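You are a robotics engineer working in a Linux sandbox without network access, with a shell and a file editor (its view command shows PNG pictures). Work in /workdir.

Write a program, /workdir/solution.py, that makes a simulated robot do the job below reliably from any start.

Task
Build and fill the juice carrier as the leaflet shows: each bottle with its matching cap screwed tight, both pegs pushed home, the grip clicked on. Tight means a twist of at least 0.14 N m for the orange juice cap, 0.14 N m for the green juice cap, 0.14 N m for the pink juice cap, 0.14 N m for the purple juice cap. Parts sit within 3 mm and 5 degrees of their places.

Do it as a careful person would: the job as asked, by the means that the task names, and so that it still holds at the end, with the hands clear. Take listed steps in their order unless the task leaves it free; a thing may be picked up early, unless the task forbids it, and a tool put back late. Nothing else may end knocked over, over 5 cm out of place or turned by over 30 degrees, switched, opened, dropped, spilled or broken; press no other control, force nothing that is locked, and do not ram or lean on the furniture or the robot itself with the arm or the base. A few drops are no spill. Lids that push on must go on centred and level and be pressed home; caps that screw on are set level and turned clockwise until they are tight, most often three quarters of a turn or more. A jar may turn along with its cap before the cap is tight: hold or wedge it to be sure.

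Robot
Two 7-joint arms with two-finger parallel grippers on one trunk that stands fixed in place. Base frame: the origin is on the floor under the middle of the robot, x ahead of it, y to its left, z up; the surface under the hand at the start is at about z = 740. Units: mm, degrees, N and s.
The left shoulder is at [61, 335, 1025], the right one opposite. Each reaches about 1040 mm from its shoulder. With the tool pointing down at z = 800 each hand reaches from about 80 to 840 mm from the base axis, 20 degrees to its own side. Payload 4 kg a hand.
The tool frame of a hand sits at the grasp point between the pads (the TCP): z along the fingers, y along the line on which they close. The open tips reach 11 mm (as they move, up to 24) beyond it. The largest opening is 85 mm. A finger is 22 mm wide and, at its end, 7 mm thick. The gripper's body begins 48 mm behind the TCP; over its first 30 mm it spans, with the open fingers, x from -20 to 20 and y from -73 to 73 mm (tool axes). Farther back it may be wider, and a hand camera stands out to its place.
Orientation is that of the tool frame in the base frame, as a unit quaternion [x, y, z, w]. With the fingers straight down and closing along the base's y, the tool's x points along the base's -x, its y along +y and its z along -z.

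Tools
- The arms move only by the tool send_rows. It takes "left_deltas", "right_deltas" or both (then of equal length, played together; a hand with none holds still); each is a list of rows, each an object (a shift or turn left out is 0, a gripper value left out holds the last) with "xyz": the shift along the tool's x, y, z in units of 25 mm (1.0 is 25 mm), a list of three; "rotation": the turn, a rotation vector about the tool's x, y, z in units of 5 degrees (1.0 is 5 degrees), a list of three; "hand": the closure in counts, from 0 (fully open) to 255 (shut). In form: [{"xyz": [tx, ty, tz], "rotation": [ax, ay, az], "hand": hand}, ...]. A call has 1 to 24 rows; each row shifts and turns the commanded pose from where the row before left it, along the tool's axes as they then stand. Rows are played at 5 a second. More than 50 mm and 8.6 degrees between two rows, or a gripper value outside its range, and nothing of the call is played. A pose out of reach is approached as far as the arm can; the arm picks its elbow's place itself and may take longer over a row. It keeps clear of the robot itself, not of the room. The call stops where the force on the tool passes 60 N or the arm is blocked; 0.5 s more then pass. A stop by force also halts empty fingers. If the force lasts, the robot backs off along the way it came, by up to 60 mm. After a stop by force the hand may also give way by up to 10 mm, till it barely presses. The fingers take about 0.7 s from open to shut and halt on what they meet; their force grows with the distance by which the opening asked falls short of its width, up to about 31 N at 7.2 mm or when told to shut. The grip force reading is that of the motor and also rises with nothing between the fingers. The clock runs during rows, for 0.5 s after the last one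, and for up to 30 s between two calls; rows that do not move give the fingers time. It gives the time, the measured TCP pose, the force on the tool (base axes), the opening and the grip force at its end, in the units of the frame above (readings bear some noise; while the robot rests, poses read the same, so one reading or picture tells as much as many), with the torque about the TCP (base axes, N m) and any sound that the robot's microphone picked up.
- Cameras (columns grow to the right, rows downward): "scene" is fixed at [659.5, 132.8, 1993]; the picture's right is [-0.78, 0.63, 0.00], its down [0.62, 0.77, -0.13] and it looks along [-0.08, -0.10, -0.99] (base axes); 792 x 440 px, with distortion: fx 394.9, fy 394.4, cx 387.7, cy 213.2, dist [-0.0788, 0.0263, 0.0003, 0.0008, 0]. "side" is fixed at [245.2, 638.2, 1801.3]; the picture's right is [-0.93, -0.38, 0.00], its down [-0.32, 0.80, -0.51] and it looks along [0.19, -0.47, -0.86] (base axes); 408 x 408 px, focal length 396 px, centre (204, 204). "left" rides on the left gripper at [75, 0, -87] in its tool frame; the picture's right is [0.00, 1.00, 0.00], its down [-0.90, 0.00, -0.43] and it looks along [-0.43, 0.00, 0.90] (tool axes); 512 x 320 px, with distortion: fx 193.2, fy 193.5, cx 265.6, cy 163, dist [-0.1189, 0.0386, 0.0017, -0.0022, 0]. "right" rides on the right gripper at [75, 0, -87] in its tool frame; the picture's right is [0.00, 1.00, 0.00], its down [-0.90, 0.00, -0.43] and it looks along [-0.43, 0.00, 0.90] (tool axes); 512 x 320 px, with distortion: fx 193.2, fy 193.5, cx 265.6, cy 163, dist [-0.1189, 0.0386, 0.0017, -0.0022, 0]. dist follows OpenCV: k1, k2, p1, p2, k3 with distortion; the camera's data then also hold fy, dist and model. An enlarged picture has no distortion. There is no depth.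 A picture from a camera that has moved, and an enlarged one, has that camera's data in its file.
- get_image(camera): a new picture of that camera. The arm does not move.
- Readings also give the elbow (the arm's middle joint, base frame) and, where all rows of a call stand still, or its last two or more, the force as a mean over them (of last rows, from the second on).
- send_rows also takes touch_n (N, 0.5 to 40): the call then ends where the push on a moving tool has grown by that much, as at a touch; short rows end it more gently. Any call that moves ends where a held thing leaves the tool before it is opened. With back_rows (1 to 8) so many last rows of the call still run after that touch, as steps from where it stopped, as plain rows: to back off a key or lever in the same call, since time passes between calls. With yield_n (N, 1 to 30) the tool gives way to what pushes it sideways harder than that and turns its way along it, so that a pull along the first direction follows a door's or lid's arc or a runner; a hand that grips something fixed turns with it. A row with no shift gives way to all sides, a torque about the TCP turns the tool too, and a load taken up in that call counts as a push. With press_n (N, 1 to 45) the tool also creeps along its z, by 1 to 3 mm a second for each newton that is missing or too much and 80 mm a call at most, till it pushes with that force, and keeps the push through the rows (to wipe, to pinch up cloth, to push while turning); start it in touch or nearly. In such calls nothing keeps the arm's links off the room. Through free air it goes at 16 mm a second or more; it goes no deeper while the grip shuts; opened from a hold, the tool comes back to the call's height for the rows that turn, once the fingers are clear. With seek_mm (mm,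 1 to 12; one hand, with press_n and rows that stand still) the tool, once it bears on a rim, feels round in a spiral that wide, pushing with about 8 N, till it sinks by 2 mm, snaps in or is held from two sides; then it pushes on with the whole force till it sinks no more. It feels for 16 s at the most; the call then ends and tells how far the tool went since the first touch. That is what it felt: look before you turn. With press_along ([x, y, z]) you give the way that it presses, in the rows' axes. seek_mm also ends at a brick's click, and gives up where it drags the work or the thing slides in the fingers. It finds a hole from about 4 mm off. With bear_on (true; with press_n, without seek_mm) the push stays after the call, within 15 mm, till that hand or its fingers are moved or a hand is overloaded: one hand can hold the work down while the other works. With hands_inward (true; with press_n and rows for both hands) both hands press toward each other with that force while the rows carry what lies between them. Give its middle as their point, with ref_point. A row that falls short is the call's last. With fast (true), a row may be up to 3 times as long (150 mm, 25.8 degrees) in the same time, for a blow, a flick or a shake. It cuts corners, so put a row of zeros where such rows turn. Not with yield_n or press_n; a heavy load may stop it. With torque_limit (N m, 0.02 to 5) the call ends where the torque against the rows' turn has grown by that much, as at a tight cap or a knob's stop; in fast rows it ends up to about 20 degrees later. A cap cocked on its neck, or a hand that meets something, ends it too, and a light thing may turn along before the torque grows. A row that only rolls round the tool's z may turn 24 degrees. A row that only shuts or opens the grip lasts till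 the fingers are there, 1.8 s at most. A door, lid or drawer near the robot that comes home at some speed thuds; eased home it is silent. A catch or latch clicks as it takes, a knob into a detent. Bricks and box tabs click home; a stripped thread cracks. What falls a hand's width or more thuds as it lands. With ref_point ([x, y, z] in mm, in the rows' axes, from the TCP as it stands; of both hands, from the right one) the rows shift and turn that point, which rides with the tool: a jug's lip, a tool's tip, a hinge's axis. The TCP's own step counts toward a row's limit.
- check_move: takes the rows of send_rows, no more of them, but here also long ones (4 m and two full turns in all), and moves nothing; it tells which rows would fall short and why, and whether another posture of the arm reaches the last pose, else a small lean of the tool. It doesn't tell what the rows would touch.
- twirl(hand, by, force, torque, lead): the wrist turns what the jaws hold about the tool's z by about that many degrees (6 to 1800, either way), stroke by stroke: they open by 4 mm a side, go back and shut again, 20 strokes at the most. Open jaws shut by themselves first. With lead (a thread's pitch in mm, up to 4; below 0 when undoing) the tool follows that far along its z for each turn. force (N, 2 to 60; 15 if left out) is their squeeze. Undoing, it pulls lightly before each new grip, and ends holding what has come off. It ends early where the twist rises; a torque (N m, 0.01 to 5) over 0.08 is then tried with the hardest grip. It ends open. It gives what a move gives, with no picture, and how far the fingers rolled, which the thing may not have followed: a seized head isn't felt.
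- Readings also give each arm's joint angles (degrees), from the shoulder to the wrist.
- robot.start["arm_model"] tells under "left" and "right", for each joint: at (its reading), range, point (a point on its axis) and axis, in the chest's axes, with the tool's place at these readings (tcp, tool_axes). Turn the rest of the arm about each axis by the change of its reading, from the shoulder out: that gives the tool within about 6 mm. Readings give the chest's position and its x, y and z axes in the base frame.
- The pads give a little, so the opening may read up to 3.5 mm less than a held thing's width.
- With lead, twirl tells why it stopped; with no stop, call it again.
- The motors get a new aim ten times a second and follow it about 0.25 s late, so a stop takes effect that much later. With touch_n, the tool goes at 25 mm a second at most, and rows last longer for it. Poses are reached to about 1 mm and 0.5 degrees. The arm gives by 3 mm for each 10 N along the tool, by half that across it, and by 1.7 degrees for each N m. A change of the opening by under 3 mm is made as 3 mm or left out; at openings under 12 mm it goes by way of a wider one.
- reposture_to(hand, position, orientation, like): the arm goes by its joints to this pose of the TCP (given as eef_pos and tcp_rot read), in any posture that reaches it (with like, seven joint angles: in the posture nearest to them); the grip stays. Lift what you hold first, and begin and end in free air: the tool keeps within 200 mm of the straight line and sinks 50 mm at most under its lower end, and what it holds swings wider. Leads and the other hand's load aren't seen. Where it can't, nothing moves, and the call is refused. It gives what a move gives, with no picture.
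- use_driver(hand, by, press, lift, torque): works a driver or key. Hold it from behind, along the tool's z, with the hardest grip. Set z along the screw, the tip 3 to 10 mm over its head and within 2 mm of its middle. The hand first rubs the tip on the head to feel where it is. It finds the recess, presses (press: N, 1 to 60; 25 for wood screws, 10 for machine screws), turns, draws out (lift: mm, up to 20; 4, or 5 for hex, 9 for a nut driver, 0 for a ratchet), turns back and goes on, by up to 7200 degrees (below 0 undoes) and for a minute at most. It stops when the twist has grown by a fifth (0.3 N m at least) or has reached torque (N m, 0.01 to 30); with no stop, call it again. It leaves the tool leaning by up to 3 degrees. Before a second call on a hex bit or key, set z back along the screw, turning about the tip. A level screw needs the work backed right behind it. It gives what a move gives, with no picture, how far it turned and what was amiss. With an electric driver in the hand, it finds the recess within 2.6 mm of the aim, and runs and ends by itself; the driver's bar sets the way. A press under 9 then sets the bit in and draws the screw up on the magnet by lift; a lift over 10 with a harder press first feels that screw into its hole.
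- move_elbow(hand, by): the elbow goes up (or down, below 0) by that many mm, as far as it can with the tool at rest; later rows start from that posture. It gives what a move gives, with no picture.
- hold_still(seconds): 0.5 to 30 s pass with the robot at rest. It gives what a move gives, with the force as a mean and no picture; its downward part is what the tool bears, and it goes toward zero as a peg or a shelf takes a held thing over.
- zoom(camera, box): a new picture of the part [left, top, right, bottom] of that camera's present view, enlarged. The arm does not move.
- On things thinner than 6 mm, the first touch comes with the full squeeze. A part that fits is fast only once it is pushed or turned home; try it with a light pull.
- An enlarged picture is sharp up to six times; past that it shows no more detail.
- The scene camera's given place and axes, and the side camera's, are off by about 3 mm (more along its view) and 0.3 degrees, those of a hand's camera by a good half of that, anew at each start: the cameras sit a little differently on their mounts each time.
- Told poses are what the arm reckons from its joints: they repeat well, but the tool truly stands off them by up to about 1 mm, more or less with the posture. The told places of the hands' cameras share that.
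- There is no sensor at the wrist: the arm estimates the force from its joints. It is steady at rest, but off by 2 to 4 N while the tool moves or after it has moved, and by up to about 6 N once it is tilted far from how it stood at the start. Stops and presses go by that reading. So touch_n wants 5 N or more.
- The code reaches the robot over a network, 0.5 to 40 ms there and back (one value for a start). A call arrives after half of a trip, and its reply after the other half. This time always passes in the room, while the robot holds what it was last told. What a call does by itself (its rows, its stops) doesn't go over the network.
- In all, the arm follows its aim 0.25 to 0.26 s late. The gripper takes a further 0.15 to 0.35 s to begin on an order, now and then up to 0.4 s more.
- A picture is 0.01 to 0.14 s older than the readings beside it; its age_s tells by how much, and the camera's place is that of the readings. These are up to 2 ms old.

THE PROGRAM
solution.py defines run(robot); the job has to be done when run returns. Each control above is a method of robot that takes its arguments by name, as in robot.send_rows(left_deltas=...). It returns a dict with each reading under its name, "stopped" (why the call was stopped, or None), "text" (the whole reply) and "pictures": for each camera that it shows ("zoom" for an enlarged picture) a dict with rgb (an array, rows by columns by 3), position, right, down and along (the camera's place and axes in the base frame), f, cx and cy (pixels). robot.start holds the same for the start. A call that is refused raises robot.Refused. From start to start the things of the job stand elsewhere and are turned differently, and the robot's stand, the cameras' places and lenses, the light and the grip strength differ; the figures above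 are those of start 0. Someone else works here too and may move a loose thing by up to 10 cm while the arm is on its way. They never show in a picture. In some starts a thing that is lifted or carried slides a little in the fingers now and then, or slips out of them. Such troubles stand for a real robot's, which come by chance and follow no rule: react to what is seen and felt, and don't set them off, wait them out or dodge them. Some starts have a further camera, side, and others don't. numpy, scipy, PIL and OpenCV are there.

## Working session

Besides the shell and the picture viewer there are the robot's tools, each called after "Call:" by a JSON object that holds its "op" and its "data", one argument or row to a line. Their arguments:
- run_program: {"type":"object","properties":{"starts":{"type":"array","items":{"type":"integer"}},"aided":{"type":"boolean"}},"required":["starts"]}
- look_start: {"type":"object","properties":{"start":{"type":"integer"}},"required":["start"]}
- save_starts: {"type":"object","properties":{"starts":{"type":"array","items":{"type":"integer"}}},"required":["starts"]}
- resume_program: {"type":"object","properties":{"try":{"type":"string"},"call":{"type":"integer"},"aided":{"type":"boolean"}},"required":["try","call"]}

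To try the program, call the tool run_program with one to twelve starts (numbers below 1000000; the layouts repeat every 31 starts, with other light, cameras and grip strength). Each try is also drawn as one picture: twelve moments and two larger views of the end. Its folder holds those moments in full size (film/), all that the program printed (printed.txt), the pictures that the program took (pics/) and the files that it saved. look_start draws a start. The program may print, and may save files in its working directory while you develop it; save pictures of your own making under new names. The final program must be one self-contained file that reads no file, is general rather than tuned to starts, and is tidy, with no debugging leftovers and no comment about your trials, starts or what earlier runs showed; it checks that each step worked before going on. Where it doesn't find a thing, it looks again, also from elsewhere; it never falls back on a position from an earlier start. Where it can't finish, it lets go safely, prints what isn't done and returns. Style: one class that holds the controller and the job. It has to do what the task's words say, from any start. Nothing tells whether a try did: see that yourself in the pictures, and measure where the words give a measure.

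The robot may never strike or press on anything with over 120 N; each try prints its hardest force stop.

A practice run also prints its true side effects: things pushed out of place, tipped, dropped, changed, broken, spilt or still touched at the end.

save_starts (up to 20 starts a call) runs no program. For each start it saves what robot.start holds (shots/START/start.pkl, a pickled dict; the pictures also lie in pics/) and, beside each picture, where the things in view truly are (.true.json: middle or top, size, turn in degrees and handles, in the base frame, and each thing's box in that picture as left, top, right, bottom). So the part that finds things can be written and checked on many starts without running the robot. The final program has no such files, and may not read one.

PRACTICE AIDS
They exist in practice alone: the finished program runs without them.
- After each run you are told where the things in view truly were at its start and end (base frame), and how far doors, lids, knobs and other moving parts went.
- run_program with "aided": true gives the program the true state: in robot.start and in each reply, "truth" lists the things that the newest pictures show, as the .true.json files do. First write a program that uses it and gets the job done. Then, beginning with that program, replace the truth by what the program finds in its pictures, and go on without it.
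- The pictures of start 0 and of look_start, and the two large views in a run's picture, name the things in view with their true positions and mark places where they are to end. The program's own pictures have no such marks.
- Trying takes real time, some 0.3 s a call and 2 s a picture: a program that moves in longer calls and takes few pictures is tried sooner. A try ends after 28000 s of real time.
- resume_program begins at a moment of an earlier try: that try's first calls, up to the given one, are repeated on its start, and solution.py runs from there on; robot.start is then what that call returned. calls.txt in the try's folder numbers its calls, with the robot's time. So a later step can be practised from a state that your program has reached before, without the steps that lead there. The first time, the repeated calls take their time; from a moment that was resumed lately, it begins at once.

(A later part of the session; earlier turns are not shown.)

```bash
cd /workdir; grep -E '^==|^!!|HUNT|check_load2|side_view|misfit|TOUCH|twirl|squeeze|stopped' runs/034_start6/log.txt | sed -E 's/ col -1.00//; s/; the commanded pose.*//; s/ at \[[^]]*\] -?[0-9.]+//' | cut -c1-130
```

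```text
== placing the base call 0 clock 0.0 real 0 cpu 1
== plain slat 1 call 45 clock 96.8 real 79 cpu 8
  f020 side_view1 base: sup 0.86/628 d [ 1.  -0.5 -0.1] [ 0. -0. -0.]
  f021 check_load2 plain slat 1: sup 0.86/285 d [ 2.2 -0.2  0.3] [-0.1  0.1 -0. ]
  f022 misfit1 base: sup 0.91/616 col 0.98 d [-0.1 -2.5 -0.1] [-0.  -0.  -0.1]
  f023 side_view1 base: sup 0.84/612 d [ 0.8 -0.5 -0. ] [-0. -0. -0.]
  f024 misfit2 plain slat 1: sup 0.96/175 col 1.00 d [-0.4 -1.   0.3] [ 0.2 -0.1 -0. ]
== plain slat 2 call 75 clock 144.8 real 133 cpu 13
  f028 side_view1 base: sup 0.93/821 d [ 1.1 -1.2  0.7] [-0.  0. -0.]
  f029 check_load2 plain slat 2: sup 0.82/292 d [ 0.2 -0.6  0.9] [ 0.2 -0.1 -0. ]
   [102] stopped in row 13 (left hand): TOUCH
  f030 misfit1 base: sup 0.92/538 col 0.97 d [ 0.2  0.4 -0. ] [-0.  -0.  -0.2]
  f031 side_view1 base: sup 0.93/753 d [ 0.9 -1.1  0.7] [-0.   0.  -0.1]
  f032 misfit2 plain slat 2: sup 0.99/234 col 1.00 d [-0.   0.2 -0.2] [-0.4  0.1  0.1]
== green slat 1 call 109 clock 208.7 real 202 cpu 19
  f036 side_view1 base: sup 0.84/587 d [ 0.8 -0.1  0.5] [ 0. -0. -0.]
  f037 check_load2 green slat 1: sup 0.75/291 d [ 1.7 -0.2  0.7] [-0.2 -0.1 -0.1]
  f038 misfit1 base: sup 0.93/585 col 0.97 d [ 0.5 -0.2  0.1] [ 0.   0.  -0.1]
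  f039 side_view1 base: sup 0.84/561 d [ 1.  -0.4  0.3] [ 0. -0. -0.]
  f040 misfit2 green slat 1: sup 0.98/273 col 0.86 d [-0.5 -0.8  0.6] [1.  0.  0.3]
== green slat 2 call 141 clock 266.4 real 263 cpu 25
  f044 side_view1 base: sup 0.91/698 d [ 0.8 -1.5  0.9] [-0.  -0.  -0.1]
  f045 check_load2 green slat 2: sup 0.77/292 d [-1.1 -0.3  0.4] [ 0.2  0.5 -0. ]
  f046 misfit1 base: sup 0.90/569 col 0.96 d [-0.3 -0.7 -0.1] [-0.   0.  -0.1]
  f047 side_view1 base: sup 0.90/664 d [ 0.7 -1.9  0.9] [-0. -0. -0.]
  f048 misfit2 green slat 2: sup 1.00/237 col 0.87 d [ 0.  -0.  -0.3] [-0.8  0.   0.1]
== divider call 173 clock 323.4 real 320 cpu 30
  f053 side_view1 base: sup 0.70/192 d [-1.5  0.1  0.6] [ 0. -0. -0.]
  f054 check_load2 divider: sup 0.83/309 d [0.1 0.5 1.3] [-0.1 -0.   0.1]
   [212] stopped in row 2 (right hand): TOUCH
  f055 misfit1 base: sup 0.85/455 col 0.94 d [0.4 0.2 0.6] [-0.  -0.   0.1]
  f056 side_view1 base: sup 0.71/327 d [-1.8  0.1 -0.5] [ 0.  0. -0.]
  f057 misfit2 divider: sup 0.94/185 col 1.00 d [0.4 0.5 0.8] [-0.  -0.2  0.2]
== purple bottle call 216 clock 409.0 real 399 cpu 35
  f061 side_view1 base: sup 0.81/330 d [-1.7 -0.3  0.1] [-0. -0.  0.]
  f062 check_load2 purple bottle: sup 0.71/337 d [-0.3  0.2 -0.3] [ 0.1 -0.   0. ]
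  f063 misfit1 base: sup 0.84/596 col 0.90 d [-0.1  0.1  0. ] [-0. -0.  0.]
  f064 side_view1 base: sup 0.81/315 d [-1.6 -0.3  0.1] [-0.  0.  0.]
  f065 misfit2 purple bottle: sup 0.66/289 col 0.29 d [-0.1  0.6  0.5] [-0.4  0.1 -0.6]
== pink bottle call 249 clock 465.2 real 453 cpu 40
  f069 side_view1 base: sup 0.94/407 d [ 1.3  0.3 -0.7] [-0.  -0.1 -0. ]
  f070 check_load2 pink bottle: sup 0.87/337 d [ 0.1  0.2 -0.8] [-0.2 -0.3  0.2]
  f071 misfit1 base: sup 0.73/350 col 0.85 d [-0.1 -0.1 -0.2] [ 0. -0.  0.]
  f072 side_view1 base: sup 0.92/406 d [ 1.5  0.5 -0.5] [-0.  -0.1 -0.1]
  f073 misfit2 pink bottle: sup 0.65/275 col 0.52 d [-0.4 -1.   0.9] [0.4 0.2 0.1]
== orange bottle call 282 clock 528.2 real 511 cpu 45
  f077 side_view1 base: sup 0.89/387 d [ 0.5 -0.9  0.3] [-0.  0. -0.]
  f078 check_load2 orange bottle: sup 0.70/241 d [ 0.1  0.2 -0.8] [-0.4 -0.1 -0.1]
  f079 misfit1 base: sup 0.70/289 col 0.76 d [-0.5 -0.1  0.2] [-0. -0. -0.]
  f080 side_view1 base: sup 0.91/387 d [ 1.1 -0.8  0. ] [-0.  0.  0.]
  f081 misfit2 orange bottle: sup 0.76/162 col 0.55 d [1.1 0.6 0.8] [-0.2  0.4  0.4]
== green bottle call 315 clock 588.1 real 567 cpu 49
  f085 side_view1 base: sup 0.80/363 d [-2.2  0.   0.3] [ 0.  0. -0.]
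  f086 check_load2 green bottle: sup 0.70/335 d [ 0.5  0.1 -0.5] [ 0.1 -0.3 -0.1]
  f087 misfit1 base: sup 0.91/297 col 0.62 d [-0.1 -0.2 -0.1] [-0. -0.  0.]
  f088 side_view1 base: sup 0.84/374 d [-2.1  0.2  0.2] [0. 0. 0.]
  f089 misfit2 green bottle: sup 0.74/212 col 0.62 d [-0.9 -0.6  0.7] [-0.3 -0.   0. ]
== purple cap call 349 clock 645.8 real 623 cpu 54
  f094 side_view1 purple bottle: sup 0.63/35 d [ 0.2 -0.   0. ] [ 0. -0. -0.]
  f095 check_load2 purple cap: sup 0.88/95 d [-0.1  0.4  0.1] [-0.  -0.4  0. ]
   [378] stopped in row 4 (right hand): TOUCH
   [379] twirl 900 the twist at the wrist rose to the torque asked for 442.0 ['fingers rolled: 442.0', 'strokes: 5']
== pink cap call 389 clock 757.9 real 764 cpu 59
  f101 side_view1 pink bottle: sup 0.74/69 d [-0.1  0.2  1. ] [-0. -0.  0.]
  f102 check_load2 pink cap: sup 0.91/100 d [-1.3  0.4  0.6] [ 0.  -0.4 -0. ]
   [415] stopped in row 2 (right hand): TOUCH
   [416] stopped in row 4 (right hand): TOUCH
   [417] twirl 900 the twist at the wrist rose to the torque asked for 451.0 ['fingers rolled: 451.0', 'strokes: 5']
== orange cap call 426 clock 867.2 real 890 cpu 65
   [445] stopped in row 5 (right hand): TOUCH
  f111 side_view1 orange bottle: sup 0.00/0 d [-0. -0. -0.] [ 0.  0. -0.]
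  f112 check_load2 orange cap: sup 0.72/111 d [ 0.2  0.3 -0.3] [-0.1 -0.3 -0. ]
   [469] stopped in row 4 (right hand): TOUCH
   [470] twirl 900 the twist at the wrist rose to the torque asked for 441.0 ['fingers rolled: 441.0', 'strokes: 5']
== green cap call 479 clock 1001.7 real 1043 cpu 74
   [497] stopped in row 5 (right hand): TOUCH
  f121 side_view1 green bottle: sup 0.50/66 d [-0.4  1.   0.5] [-0. -0.  0.]
  f122 check_load2 green cap: sup 0.67/97 d [-0.5  0.3  0.4] [ 0.1 -0.4 -0. ]
   [522] stopped in row 4 (right hand): TOUCH
   [523] twirl 900 the twist at the wrist rose to the torque asked for 457.0 ['fingers rolled: 457.0', 'strokes: 5']
== handle call 532 clock 1138.8 real 1198 cpu 84
  f128 side_view1 base: sup 0.83/258 d [ 1.1 -1.   0.3] [-0.  0. -0.]
  f129 check_load2 handle: sup 0.72/513 d [ 1.6  0.2 -1.4] [-0.1 -0.6  0.1]
  f130 misfit1 base: sup 0.77/130 col 0.97 d [ 0.9 -1.7 -0.1] [-0. -0.  0.]
  f131 misfit1 handle: sup 0.75/166 col 0.77 d [-1.1  0.6  0.1] [-0.3 -0.1 -0.9]
== peg 1 call 569 clock 1217.0 real 1278 cpu 89
!! peg 1 Setback('there is no way to take the peg 1')
== drawing back call 602 clock 1278.2 real 1334 cpu 97
== peg 1 call 602 clock 1278.2 real 1334 cpu 97
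  f137 HUNT peg 1 at [452. 299. 760.] views 3: sup 0.70/322 col 0.96 mid [462.9 305.  747.6] up [ 0.   -0.01 -1.  ] cpu 104
  f140 side_view1 base: sup 0.75/219 d [-1.6  1.5 -1.4] [ 0.  0. -0.]
  f141 check_load2 peg 1: sup 0.67/111 d [ 0.7  0.3 -1.5] [-0.  -0.  -0.1]
   [644] squeeze short -1.5
== peg 2 call 646 clock 1373.5 real 1455 cpu 108
  f146 side_view1 base: sup 0.92/224 d [ 1.4  0.8 -0.8] [ 0. -0.  0.]
  f147 check_load2 peg 2: sup 0.72/113 d [ 0.2 -0.4 -0.1] [ 0.1 -0.1  0.1]
   [688] stopped in row 3 (right hand): the held thing left the tool
   [689] squeeze short -1.3
== pressing the pegs call 691 clock 1452.3 real 1561 cpu 113
  f150 misfit1 base: sup 0.83/180 col 0.95 d [-1.2 -2.5 -0.1] [ 0.  -0.  -0.1]
  f151 misfit1 peg 2: sup 0.94/34 col 0.89 d [ 0.2  0.  -0.1] [ 0.   0.  -0.1]
  f152 misfit1 base: sup 0.89/171 col 0.92 d [ 0.8 -0.2 -0. ] [-0.  -0.  -0.2]
  f153 misfit1 peg 1: sup 1.00/32 col 0.88 d [ 0.4 -0.5  0.1] [0.1 0.  0. ]
== grip call 709 clock 1490.7 real 1591 cpu 117
  f158 side_view1 handle: sup 0.80/271 d [-0.5 -0.  -0.3] [ 0. -0.  0.]
  f159 check_load2 grip: sup 0.74/247 d [ 0.3 -0.2  0. ] [ 0.1  0.3 -0. ]
== clicking the grip call 730 clock 1535.9 real 1639 cpu 122
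== clearing the hands call 752 clock 1572.7 real 1676 cpu 128
== clearing the hands call 754 clock 1580.8 real 1680 cpu 128
```

```bash
cd /workdir; sed -n '/== peg 1 call 569/,/== peg 2/p' runs/034_start6/log.txt | cut -c1-260 | head -24; sed -n '/== plain slat 1/,/== plain slat 2/p' runs/034_start6/log.txt | cut -c1-220; grep calibrated runs/034_start6/log.txt; grep -o 'top([0-9]*)' runs/034_start6/log.txt | tr '\n' ' '
python3 - <<'EOF'
import cv2,glob,numpy as np
ims=[cv2.imread(glob.glob(f'runs/034_start6/f{k:03d}_*.jpg')[0]) for k in (21,45)]
cv2.imwrite('tmp/a.png',np.vstack(ims))
EOF
```

```text
== peg 1 call 569 clock 1217.0 real 1278 cpu 89
   [574] reposture left [48. 19.  0. 76.  0. 86. 15.] [47.3, 18.2, 0.1, 76.3, 0.0, 85.6, 15.9] None []
  f132 top(14): lel 0.51 bab 0.84 rar 0.75 AT [589, 218, 740] 60 d107 pe1 0.85 pe2 0.93 grg 1.02
  truth: handle board (444, 3, 844, -88, 0)
   take peg 1 left [860. 305. 767.   5. -19. 195.] [  5.  72.   0.  36.   8.  53. -24.]
  f133 inspect1 peg 1: sup 0.82/72 col 0.99 at [867.5 294.2 739.8] -75.0 d [ 2.7 -1.1 -0.2] [ 0.  -0.  -0.3]
   [589] shut left 38.3 [1.  0.3 0.2]
  f134 check_load1 peg 1: sup 0.85/93 col -1.00 at [454.9 300.5 758.7] -150.0 d [-0.  -0.4  0.5] [ 0.  -0.2  0. ]
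   [594] lower short 0.2 [ 1.6 -0.8  3.4]
  f135 top(6): lel 0.51 bab 0.85 rar 0.76 pe1 0.90 AT [749, 389, 740] -158 d307 pe2 0.84 AT [452, 302, 740] -150 d309 grg 1.01
  truth: locking peg (463, 305, 748, -151, 0)
!! peg 1 Setback('there is no way to take the peg 1')
== drawing back call 602 clock 1278.2 real 1334 cpu 97
== peg 1 call 602 clock 1278.2 real 1334 cpu 97
  f137 HUNT peg 1 at [452. 299. 760.] views 3: sup 0.70/322 col 0.96 mid [462.9 305.  747.6] up [ 0.   -0.01 -1.  ] cpu 104
  f136 top(1): lel 0.51 bab 0.85 rar 0.75 pe2 0.90 AT [749, 389, 740] -158 d309 grg 1.01
   take peg 1 right [442. 293. 769.  14. -24.  29.] [ 65.  60.   0.  68.  31.  33. 120.]
  f138 inspect1 peg 1: sup 0.89/91 col 0.99 at [454.6 301.6 739.8] -150.7 d [-1.5 -1.1 -0.2] [0.  0.  0.1]
   [617] shut right 15.8 [ 1.1 -0.7  1. ]
  f139 line_up1 base: sup 1.00/102 col 0.81 at [443.9   4.  740.2] 91.6 d [0.8 0.7 0.6] [-0.   0.  -0.3]
  f140 side_view1 base: sup 0.75/219 col -1.00 at [442.4   2.3 738.8] 91.6 d [-1.6  1.5 -1.4] [ 0.  0. -0.]
  f141 check_load2 peg 1: sup 0.67/111 col -1.00 at [ 447.4 -110.4  791.8] -88.0 d [ 0.7  0.3 -1.5] [-0.  -0.  -0.1]
   [628] lower short 1.4 [ 0.5 -6.   0.8]
  f142 fit_peg1 base: sup 0.88/111 col 0.75 at [443.9   5.  740.4] 91.8 d [ 1.  -0.   0.2] [-0.  -0.   0.1]
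== plain slat 1 call 45 clock 96.8 real 79 cpu 8
  f017 top(9): lel 0.51 bab 1.14 rar 0.59 puc 0.97 pic 0.99 orc 0.82 grc 1.02 pub 0.70 pib 1.02 orb 0.83 grb 0.82 pe1 0.85 pe2 0.90 grg 1.01
  truth: carrier base (441, -1, 779, -72, 0)
   take plain slat 1 left [586. 220. 796.  -0.   0. 240.] [ 12.  46.   0.  86.  -0.  48. -73.]
  f018 inspect1 plain slat 1: sup 0.93/132 col 1.00 at [587.2 219.8 752.1] -120.0 d [-0.5  0.6  0.1] [-0.   0.  -0.1]
   [60] shut left 5.9 [0.5 0.3 1. ]
  f019 line_up1 base: sup 0.92/629 col 0.98 at [440.5  -1.  739.5] 108.2 d [-0.3  0.9 -0.4] [-0.   0.   0.1]
  f020 side_view1 base: sup 0.86/628 col -1.00 at [440.7   0.  739.4] 108.2 d [ 1.  -0.5 -0.1] [ 0. -0. -0.]
  f021 check_load2 plain slat 1: sup 0.86/285 col -1.00 at [361.7 -29.5 825.6] 108.0 d [ 2.2 -0.2  0.3] [-0.1  0.1 -0. ]
   [71] lower short 1.1 [-0.3  0.8  3.3]
  f022 misfit1 base: sup 0.91/616 col 0.98 at [ 4.429e+02 -4.000e-01  7.394e+02] 108.1 d [-0.1 -2.5 -0.1] [-0.  -0.  -0.1]
  f023 side_view1 base: sup 0.84/612 col -1.00 at [4.432e+02 6.000e-01 7.394e+02] 108.0 d [ 0.8 -0.5 -0. ] [-0. -0. -0.]
  f024 misfit2 plain slat 1: sup 0.96/175 col 1.00 at [384.7 -19.8 751.7] 108.0 d [-0.4 -1.   0.3] [ 0.2 -0.1 -0. ]
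== plain slat 2 call 75 clock 144.8 real 133 cpu 13
   calibrated left [-1.6  0.1 -1.5] [-0.01 -0.11 -0.01] [440.5  -1.2 739.6]
   calibrated right [2.8 1.1 1.1] [-0.02 -0.17 -0.03] [ 4.412e+02 -4.000e-01  7.399e+02]
top(11) top(9) top(11) top(11) top(11) top(11) top(10) top(9) top(9) top(11) top(10) top(8) top(8) top(5) top(7) top(5) top(7) top(14) top(6) top(1) top(10) top(10) top(3) top(10) 
```

View /workdir/tmp/a.png

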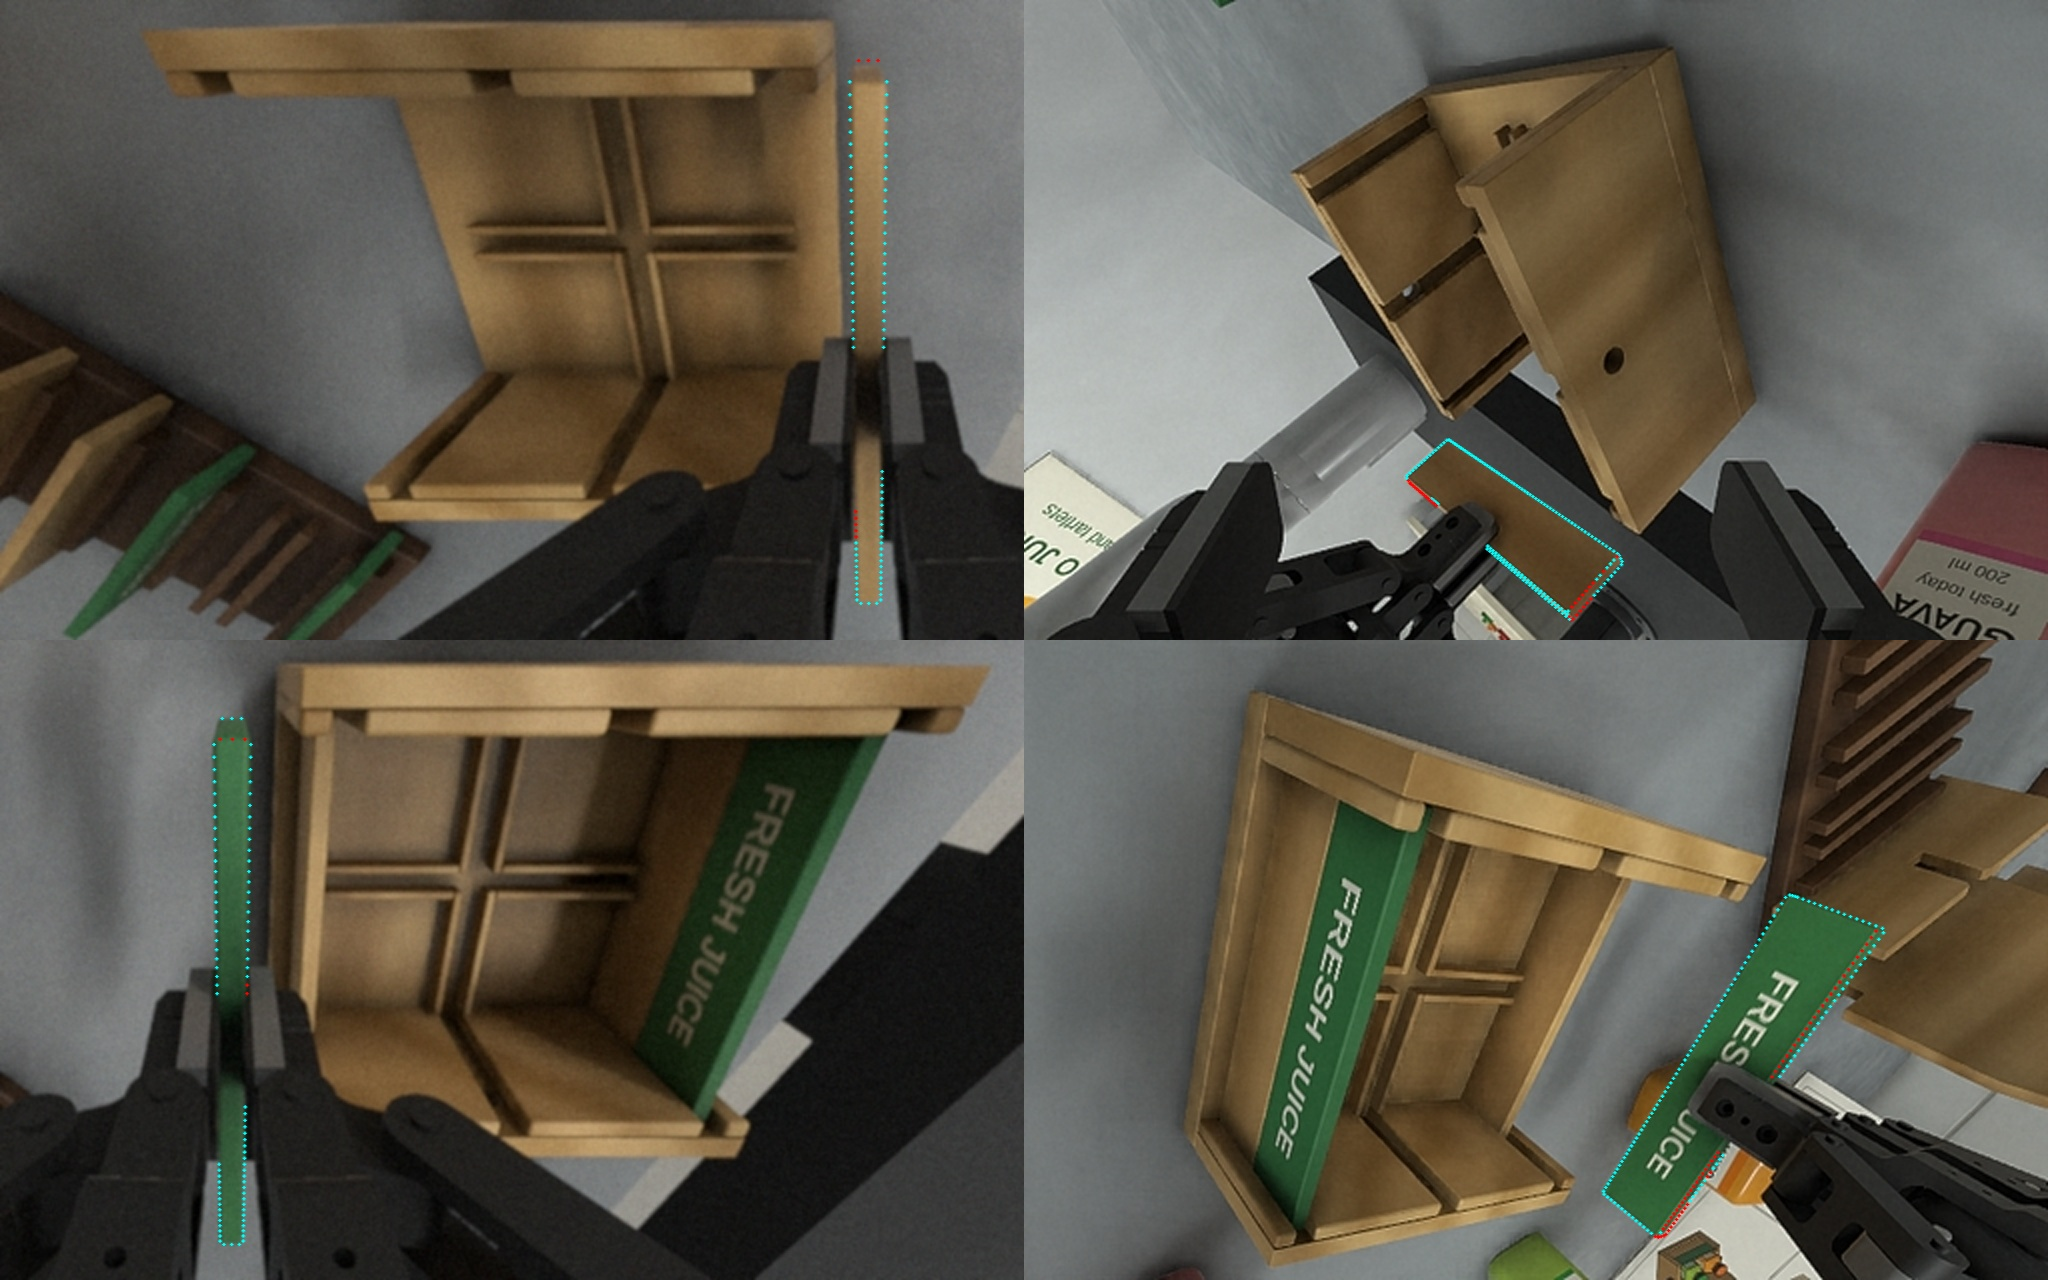

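```bash
cd /workdir && wc -l src/* && cat build.sh && cat src/a_core.py
```

```text
   345 src/a_core.py
   207 src/b_find.py
   186 src/c_parts.py
   537 src/d_arm.py
   169 src/dev.py
   610 src/e_job.py
    36 src/x.py
  2090 total
#!/bin/bash
# build.sh [tail files]: joins the sources into solution.py
cd /workdir/src && cat a_core.py $(ls b_*.py 2>/dev/null) c_parts.py d_arm.py e_job.py "$@" > ../solution.py && cd .. && python3 -c "
import time; t=time.time(); import solution; print('ok', round(time.time()-t,1))"
"""Builds and fills the juice carrier.

Lengths are in mm, angles in degrees, forces in N. A pose is a 4x4 matrix in the robot's base frame.
"""
import functools
import itertools

import cv2
import numpy as np
from scipy.ndimage import gaussian_filter, map_coordinates
from scipy.optimize import least_squares
from scipy.spatial import ConvexHull, cKDTree
from scipy.spatial.transform import Rotation

X, Y, Z = np.eye(3)
inv, norm = np.linalg.inv, np.linalg.norm


# ------------------------------------------------------------------ poses

def frame(position=(0, 0, 0), yaw=0.0):
    c, s = np.cos(np.radians(yaw)), np.sin(np.radians(yaw))
    return np.array([[c, -s, 0, position[0]], [s, c, 0, position[1]], [0, 0, 1, position[2]], [0, 0, 0, 1]], float)


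def turn(rotvec):
    pose = np.eye(4)
    pose[:3, :3] = cv2.Rodrigues(np.radians(np.asarray(rotvec, float)))[0]
    return pose


def apply(pose, points):
    return np.asarray(points, float) @ pose[:3, :3].T + pose[:3, 3]


def swing(a, b):
    """The shortest turn that takes direction a to direction b."""
    return turn(unit(np.cross(a, b)) * np.degrees(np.arctan2(norm(np.cross(a, b)), np.dot(a, b))))


def about(point, pose):
    return frame(point) @ pose @ frame(np.negative(point))


def place_of(pose):
    return pose[:3, 3]


def yaw_of(pose):
    return np.degrees(np.arctan2(pose[1, 0] - pose[0, 1], pose[0, 0] + pose[1, 1]))


def rotvec_of(pose):
    return Rotation.from_matrix(pose[:3, :3]).as_rotvec(degrees=True)


def moved(pose, axes, step):
    """The pose after a shift (step[:3]) and a turn (step[3:]) in the given axes."""
    return axes @ frame(step[:3]) @ turn(step[3:]) @ inv(axes) @ pose


def unit(v):
    return v / np.maximum(norm(v, axis=-1, keepdims=True), 1e-9)


def wrap(angle, period=360):
    return (angle + period / 2) % period - period / 2


# ------------------------------------------------------------------ shapes

def box(x, y, z):
    return np.array(list(itertools.product(x, y, z)), float)


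def plate(outline, thickness):
    return np.array([(x, y, z) for x, z in outline for y in (-thickness / 2, thickness / 2)], float)


def ring(radius, z, half=0.0, n=24):
    """A circle, or with half > 0 a square with corners of that radius."""
    angle = (np.arange(n) + 0.5) * 2 * np.pi / n
    c, s = np.cos(angle), np.sin(angle)
    r = radius / np.cos(np.pi / n / 1.5)
    return np.c_[r * c + half * np.sign(c), r * s + half * np.sign(s), np.full(n, z)]


def mirrored(*pieces, axis=0):
    return [piece * (1 - 2 * np.eye(3)[axis] * flip) for piece in pieces for flip in (0, 1)]


def edge_rows(a, b, n1, n2, spacing):
    """Points along an edge, each with the edge's direction and the normals of its two faces."""
    n = max(1, int(norm(b - a) / spacing))
    return [[a + (b - a) * (t + 0.5) / n, unit(b - a), n1, n2] for t in range(n)]


def hull_edges(hull, spacing):
    rows = []
    for i, neighbours in enumerate(hull.neighbors):
        for j in neighbours[neighbours > i]:
            n1, n2 = hull.equations[i, :3], hull.equations[j, :3]
            if n1 @ n2 < 0.9999:
                rows += edge_rows(*hull.points[np.intersect1d(hull.simplices[i], hull.simplices[j])], n1, n2, spacing)
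    return np.array(rows)


def hull_skin(hull, spacing):
    """Points all over the surface, about that far apart."""
    points = []
    for a, b, c in hull.points[hull.simplices]:
        n = int(1.5 * max(norm(b - a), norm(c - a)) / spacing) + 1
        u, v = np.triu_indices(n + 1)
        points.append(a + np.outer(u, b - a) / n + np.outer(n - v, c - a) / n)
    points = np.vstack(points)
    return points[np.unique(np.floor(points / spacing), axis=0, return_index=True)[1]]


def shape(*pieces, marks=(), spacing=3.0, bevel=0.5, bare=()):
    """A body made of convex pieces, each given by its corner points, with flat marks given by their corners.

    The pieces whose numbers are in bare do not have the body's colour.
    """
    hulls = [ConvexHull(piece) for piece in pieces]
    planes = [np.unique(hull.equations.round(5), axis=0) for hull in hulls]
    edges = []
    for k, hull in enumerate(hulls):
        rows = hull_edges(hull, spacing)
        for other in planes[:k] + planes[k + 1:]:
            rows = rows[(rows[:, 0] @ other[:, :3].T + other[:, 3]).max(1) > 0.4]
        edges.append(rows)
    for mark in marks:
        normal = unit(np.cross(mark[1] - mark[0], mark[2] - mark[1]))
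        edges += [edge_rows(mark[k - 1], mark[k], normal, normal, spacing) for k in range(len(mark))]
    corners = np.vstack(pieces)
    return {"pieces": pieces, "planes": planes, "edges": np.vstack(edges), "bevel": bevel, "corners": corners,
            "bare": bare,
            "skin": np.vstack([hull_skin(hull, 2 * spacing) for hull in hulls]),
            "bounds": np.array([corners.min(0), corners.max(0)]), "middle": (corners.min(0) + corners.max(0)) / 2}


def skins(bodies):
    return np.vstack([apply(pose, model["skin"]) for model, pose in bodies])


@functools.cache
def gripper_boxes(gap):
    """The gripper with its camera and wrist, as boxes (lowest and highest corner) in the tool frame."""
    h = gap / 2
    tip = np.sqrt(57.15 ** 2 - (h - 5.5) ** 2) - 33
    knuckle = 64 + 0.22 * h
    finger = [[(-11, h, tip - 7), (11, h + 7.5, tip)], [(-11, h, tip - 40), (11, h + 14, tip - 7)],
              [(-18, h, -60), (18, h + 14, tip - 38)]]
    depths, widths = np.linspace(tip - 41, -62, 6), np.linspace(min(h + 28, knuckle), knuckle, 6)
    finger += [[(-14, h, depths[k + 1]), (14, widths[k + 1], depths[k])] for k in range(5)]
    other = [[(a[0], -b[1], a[2]), (b[0], -a[1], b[2])] for a, b in finger]
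    body = [[(-14, -knuckle, -80), (14, knuckle, -62)], [(-20, -43, -100), (20, 43, -48)],
            [(-54, -14, -122), (0, 14, -80)], [(0, -14, -130), (102, 14, -78)],
            [(-38, -22, -150), (38, 22, -92)], [(-22, -38, -150), (22, 38, -92)],
            [(0, -45, -172), (80, 45, -140)], [(-44, -44, -355), (44, 44, -140)]]
    return np.array(finger + other + body, float)


def lowest_point(tool, gap):
    boxes = gripper_boxes(gap)
    return (apply(tool, boxes.mean(1))[:, 2] - (boxes[:, 1] - boxes[:, 0]) / 2 @ np.abs(tool[2, :3])).min()


def box_distance(points, bounds):
    """Smallest distance from the points to the boxes; below zero where a point is inside."""
    if not len(points):
        return np.inf
    beyond = np.abs(points[:, None] - bounds.mean(1)) - (bounds[:, 1] - bounds[:, 0]) / 2
    return (norm(np.maximum(beyond, 0), axis=2) + np.minimum(beyond.max(2), 0)).min()


# ------------------------------------------------------------------ pictures

def as_view(picture, correction=np.eye(4)):
    """A picture with its camera's pose, its tones on a logarithmic scale, and its colours against its grey parts."""
    pose = frame(picture["position"])
    pose[:3, :3] = Rotation.from_matrix(np.c_[picture["right"], picture["down"], picture["along"]]).as_matrix()
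    r, g, b = np.log(cv2.GaussianBlur(picture["rgb"].astype(np.float32), (0, 0), 1.0) + 25).transpose(2, 0, 1)
    tones = np.dstack([0.25 * (r + g + b), r - b, 1.2 * g - 0.6 * (r + b)])
    some = tones[::4, ::4].reshape(-1, 3)
    chroma = norm(some[:, 1:], axis=1)
    light, u, v = (tones - np.median(some[chroma <= max(0.25, chroma.min())], axis=0)).transpose(2, 0, 1)
    return {**picture, "pose": correction @ pose, "tones": tones, "covers": [], "paints": {},
            "colours": (np.degrees(np.arctan2(v, u)), np.hypot(u, v), light), "vacant": np.ones_like(light)}


def project(view, points):
    p = apply(inv(view["pose"]), points)
    depth = np.maximum(p[..., 2], 1.0)
    x, y = p[..., 0] / depth, p[..., 1] / depth
    if "dist" in view:
        k1, k2, p1, p2, _ = view["dist"]
        r2 = x * x + y * y
        k = 1 + k1 * r2 + k2 * r2 * r2
        x, y = x * k + 2 * p1 * x * y + p2 * (r2 + 2 * x * x), y * k + p1 * (r2 + 2 * y * y) + 2 * p2 * x * y
    return np.stack([view["cx"] + view["f"] * x, view["cy"] + view.get("fy", view["f"]) * y], -1) - 0.5


def point_under(view, uv, height):
    """The point at that height which the pixel shows."""
    flat = (np.array(uv, float) + 0.5 - (view["cx"], view["cy"])) / (view["f"], view.get("fy", view["f"]))
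    flat = cv2.undistortPoints(flat[None, None], np.eye(3), np.array(view.get("dist", np.zeros(5)), float))[0, 0]
    eye, ray = place_of(view["pose"]), view["pose"][:3, :3] @ (*flat, 1)
    return eye + ray * (height - eye[2]) / min(ray[2], -0.1)


def sample(image, uv):
    uv = uv.astype(np.float32)
    return cv2.remap(image, uv[..., 0], uv[..., 1], cv2.INTER_LINEAR, borderMode=cv2.BORDER_REPLICATE)


def hidden(points, eye, model, pose):
    """Which of the points the body hides from the eye."""
    back = inv(pose)
    start = apply(back, points)
    way = apply(back, eye) - start
    result = np.zeros(len(points), bool)
    for planes in model["planes"]:
        offset, rate = start @ planes[:, :3].T + planes[:, 3], way @ planes[:, :3].T
        t = -offset / np.where(np.abs(rate) < 1e-9, 1e-9, rate)
        enter = np.where(rate <= -1e-9, t, 0).max(1).clip(0)
        leave = np.where(rate > -1e-9, t, 1).min(1).clip(None, 1)
        result |= enter < leave
    return result


def unhidden(points, eye, bodies):
    shown = np.ones(len(points), bool)
    for model, pose in bodies:
        shown[shown] = ~hidden(points[shown], eye, model, pose)
    return shown


def visible_edges(view, model, pose, others):
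    """Points and directions of the outline and the sharp edges that the picture should show."""
    eye = place_of(view["pose"])
    point = apply(pose, model["edges"][:, 0])
    along, n1, n2 = (model["edges"][:, 1:] @ pose[:3, :3].T).transpose(1, 0, 2)
    sight = unit(eye - point)
    f1, f2, bend = (n1 * sight).sum(1), (n2 * sight).sum(1), (n1 * n2).sum(1)
    outline = f1 * f2 <= 0
    keep = outline | ((f1 > 0.12) & (f2 > 0.12) & ((bend < 0.5) | (bend > 0.9999)))
    keep &= np.abs((along * sight).sum(1)) < 0.98
    outward = unit(n1 + n2)
    across = unit(np.cross(along, sight))
    across *= np.sign((across * outward).sum(1))[:, None]
    point = point + model["bevel"] * (np.where(outline[:, None], across, outward) - (n1 + n2) / (1 + bend)[:, None])
    point, along, outward = point[keep], along[keep], outward[keep]
    uv = project(view, point)
    height, width = view["rgb"].shape[:2]
    keep = (uv > 3).all(1) & (uv < (width - 4, height - 4)).all(1) & ((point - eye) @ view["pose"][:3, 2] > 20)
    lifted = point + (0.5 * model["bevel"] + 0.3) * outward
    keep[keep] = unhidden(lifted[keep], eye, [(model, pose), *others, *view["covers"]])
    return point[keep], along[keep]


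def edge_profiles(view, point, along, reach):
    """Strength of the picture's edges on a line across each model edge, in half pixels."""
    uv = project(view, point)
    tangent = unit(project(view, point + 0.1 * along) - uv)
    normal = tangent[:, ::-1] * (1, -1)
    line = uv[:, None] + np.arange(-reach - 1, reach + 1.1, 0.5)[None, :, None] * normal[:, None]
    tones = sum(sample(view["tones"], line + s * tangent[:, None]) for s in (-2, 0, 2)) / 3
    return uv, normal, norm(tones[:, 4:] - tones[:, :-4], axis=2) / 2


def nearest_peaks(strength, expected, window):
    """Offset (pixels) and worth (0 to 1) of the best edge near the expected offset on each line."""
    middle = strength.shape[1] // 2
    left, centre, right = strength[:, :-2], strength[:, 1:-1], strength[:, 2:]
    offset = (np.arange(1, strength.shape[1] - 1) - middle) / 2
    offset = offset + 0.25 * (left - right) / np.minimum(left - 2 * centre + right, -1e-9)
    worth = np.where((centre >= left) & (centre > right), centre / (centre + 0.03), 0)
    best = (worth * np.exp(-0.5 * ((offset - expected[:, None]) / window).clip(-9, 9) ** 2)).argmax(1)
    rows = np.arange(len(best))
    return np.where(worth[rows, best] > 0, offset[rows, best], middle), worth[rows, best]


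def best_step(flow, strength, state, scatter, rng):
    """Random search, coarse to fine, for the step that puts most model edges on picture edges."""
    pick = rng.permutation(len(flow))[:300]
    flow, worth = flow[pick], (strength / (strength + 0.03))[pick].astype(np.float32)
    middle = worth.shape[1] // 2
    steps = np.vstack([np.zeros(6), 1.2 * scatter * rng.standard_normal((3000, 6))])
    size = scatter * norm(flow, axis=1).mean()
    for shrink in (0.35, 0.17, 0.08, 0.04, 0.02):
        blur = max(0.7, 0.8 * shrink * size)
        table = cv2.GaussianBlur(cv2.dilate(worth, np.ones((1, 2 * int(blur) + 1))), (0, 1), 1.5 * blur)
        table -= table.mean(1, keepdims=True)
        table[:, [0, -1]] = 0
        index = np.rint(middle + 2 * steps @ flow.T).astype(int).clip(0, 2 * middle)
        score = table[np.arange(len(flow)), index].mean(1) - 0.002 * ((steps + state) ** 2).sum(1)
        elite = steps[np.argsort(-score)[:30]]
        steps = np.vstack([elite, np.repeat(elite, 25, 0) + shrink * scatter * rng.standard_normal((750, 6))])
    return elite[0]


def fit(model, pose, views, spread, axes=None, others=()):
    """The pose near the given one at which the model's edges lie on the pictures' edges.

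    spread is the expected error, as shifts and turns in the given axes (the body's own if left out).
    The result's support is the share of the edges that were found.
    """
    axes = pose if axes is None else axes
    spread = np.asarray(spread, float)
    rng = np.random.default_rng(0)
    state = np.zeros(6)
    for scatter in (1.0, 0.3, 0.0, 0.0):
        now = moved(pose, axes, state * spread)
        nudges = [moved(pose, axes, (state + 0.01 * e) * spread) @ inv(now) for e in np.eye(6)]
        parts = []
        for view in views:
            point, along = visible_edges(view, model, now, others)
            if len(point):
                uv = project(view, point)
                flow = np.stack([project(view, apply(nudge, point)) - uv for nudge in nudges], 2) / 0.01
                parts.append((view, point, along, flow))
        if sum(len(part[1]) for part in parts) < 12:
            return {"pose": pose, "support": 0.0, "count": 0, "matches": []}
        reach = int(min(70, 6 + 2.5 * scatter * max(norm(part[3], axis=(1, 2)).mean() for part in parts)))
        probes = [edge_profiles(view, point, along, reach) for view, point, along, _ in parts]
        flow = np.vstack([np.einsum("nk,nkj->nj", probe[1], part[3]) for probe, part in zip(probes, parts)])
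        strength = np.vstack([probe[2] for probe in probes])
        step = best_step(flow, strength, state, scatter, rng) if scatter else np.zeros(6)
        for window in (2.0, 1.5, 1.0, 1.0, 1.0):
            found, worth = nearest_peaks(strength, flow @ step, window)
            weight = 0.5 * worth ** 2 / (1 + ((found - flow @ step) / (0.7 * window)) ** 2) ** 2
            step = np.linalg.solve(flow.T @ (flow * weight[:, None]) + np.eye(6), flow.T @ (weight * found) - state)
        state = state + step
    hit = (np.abs(found - flow @ step) < 1.0) & (worth > 0.25)
    cuts = np.cumsum([len(part[1]) for part in parts])[:-1]
    matches = [(part[0], apply(inv(now), part[1]), probe[0] + f[:, None] * probe[1], probe[1], w)
               for part, probe, f, w in zip(parts, probes, np.split(found, cuts), np.split(weight, cuts))]
    return {"pose": moved(pose, axes, state * spread), "support": hit.mean(), "count": len(hit), "matches": matches}


def fit_twice(model, pose, views, near, far, axes=None, others=()):
    """The fit with the near spread, unless the one with the far spread is clearly better."""
    near, far = [fit(model, pose, views, spread, axes, others) for spread in (near, far)]
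    return far if far["support"] > near["support"] + 0.12 else near
```

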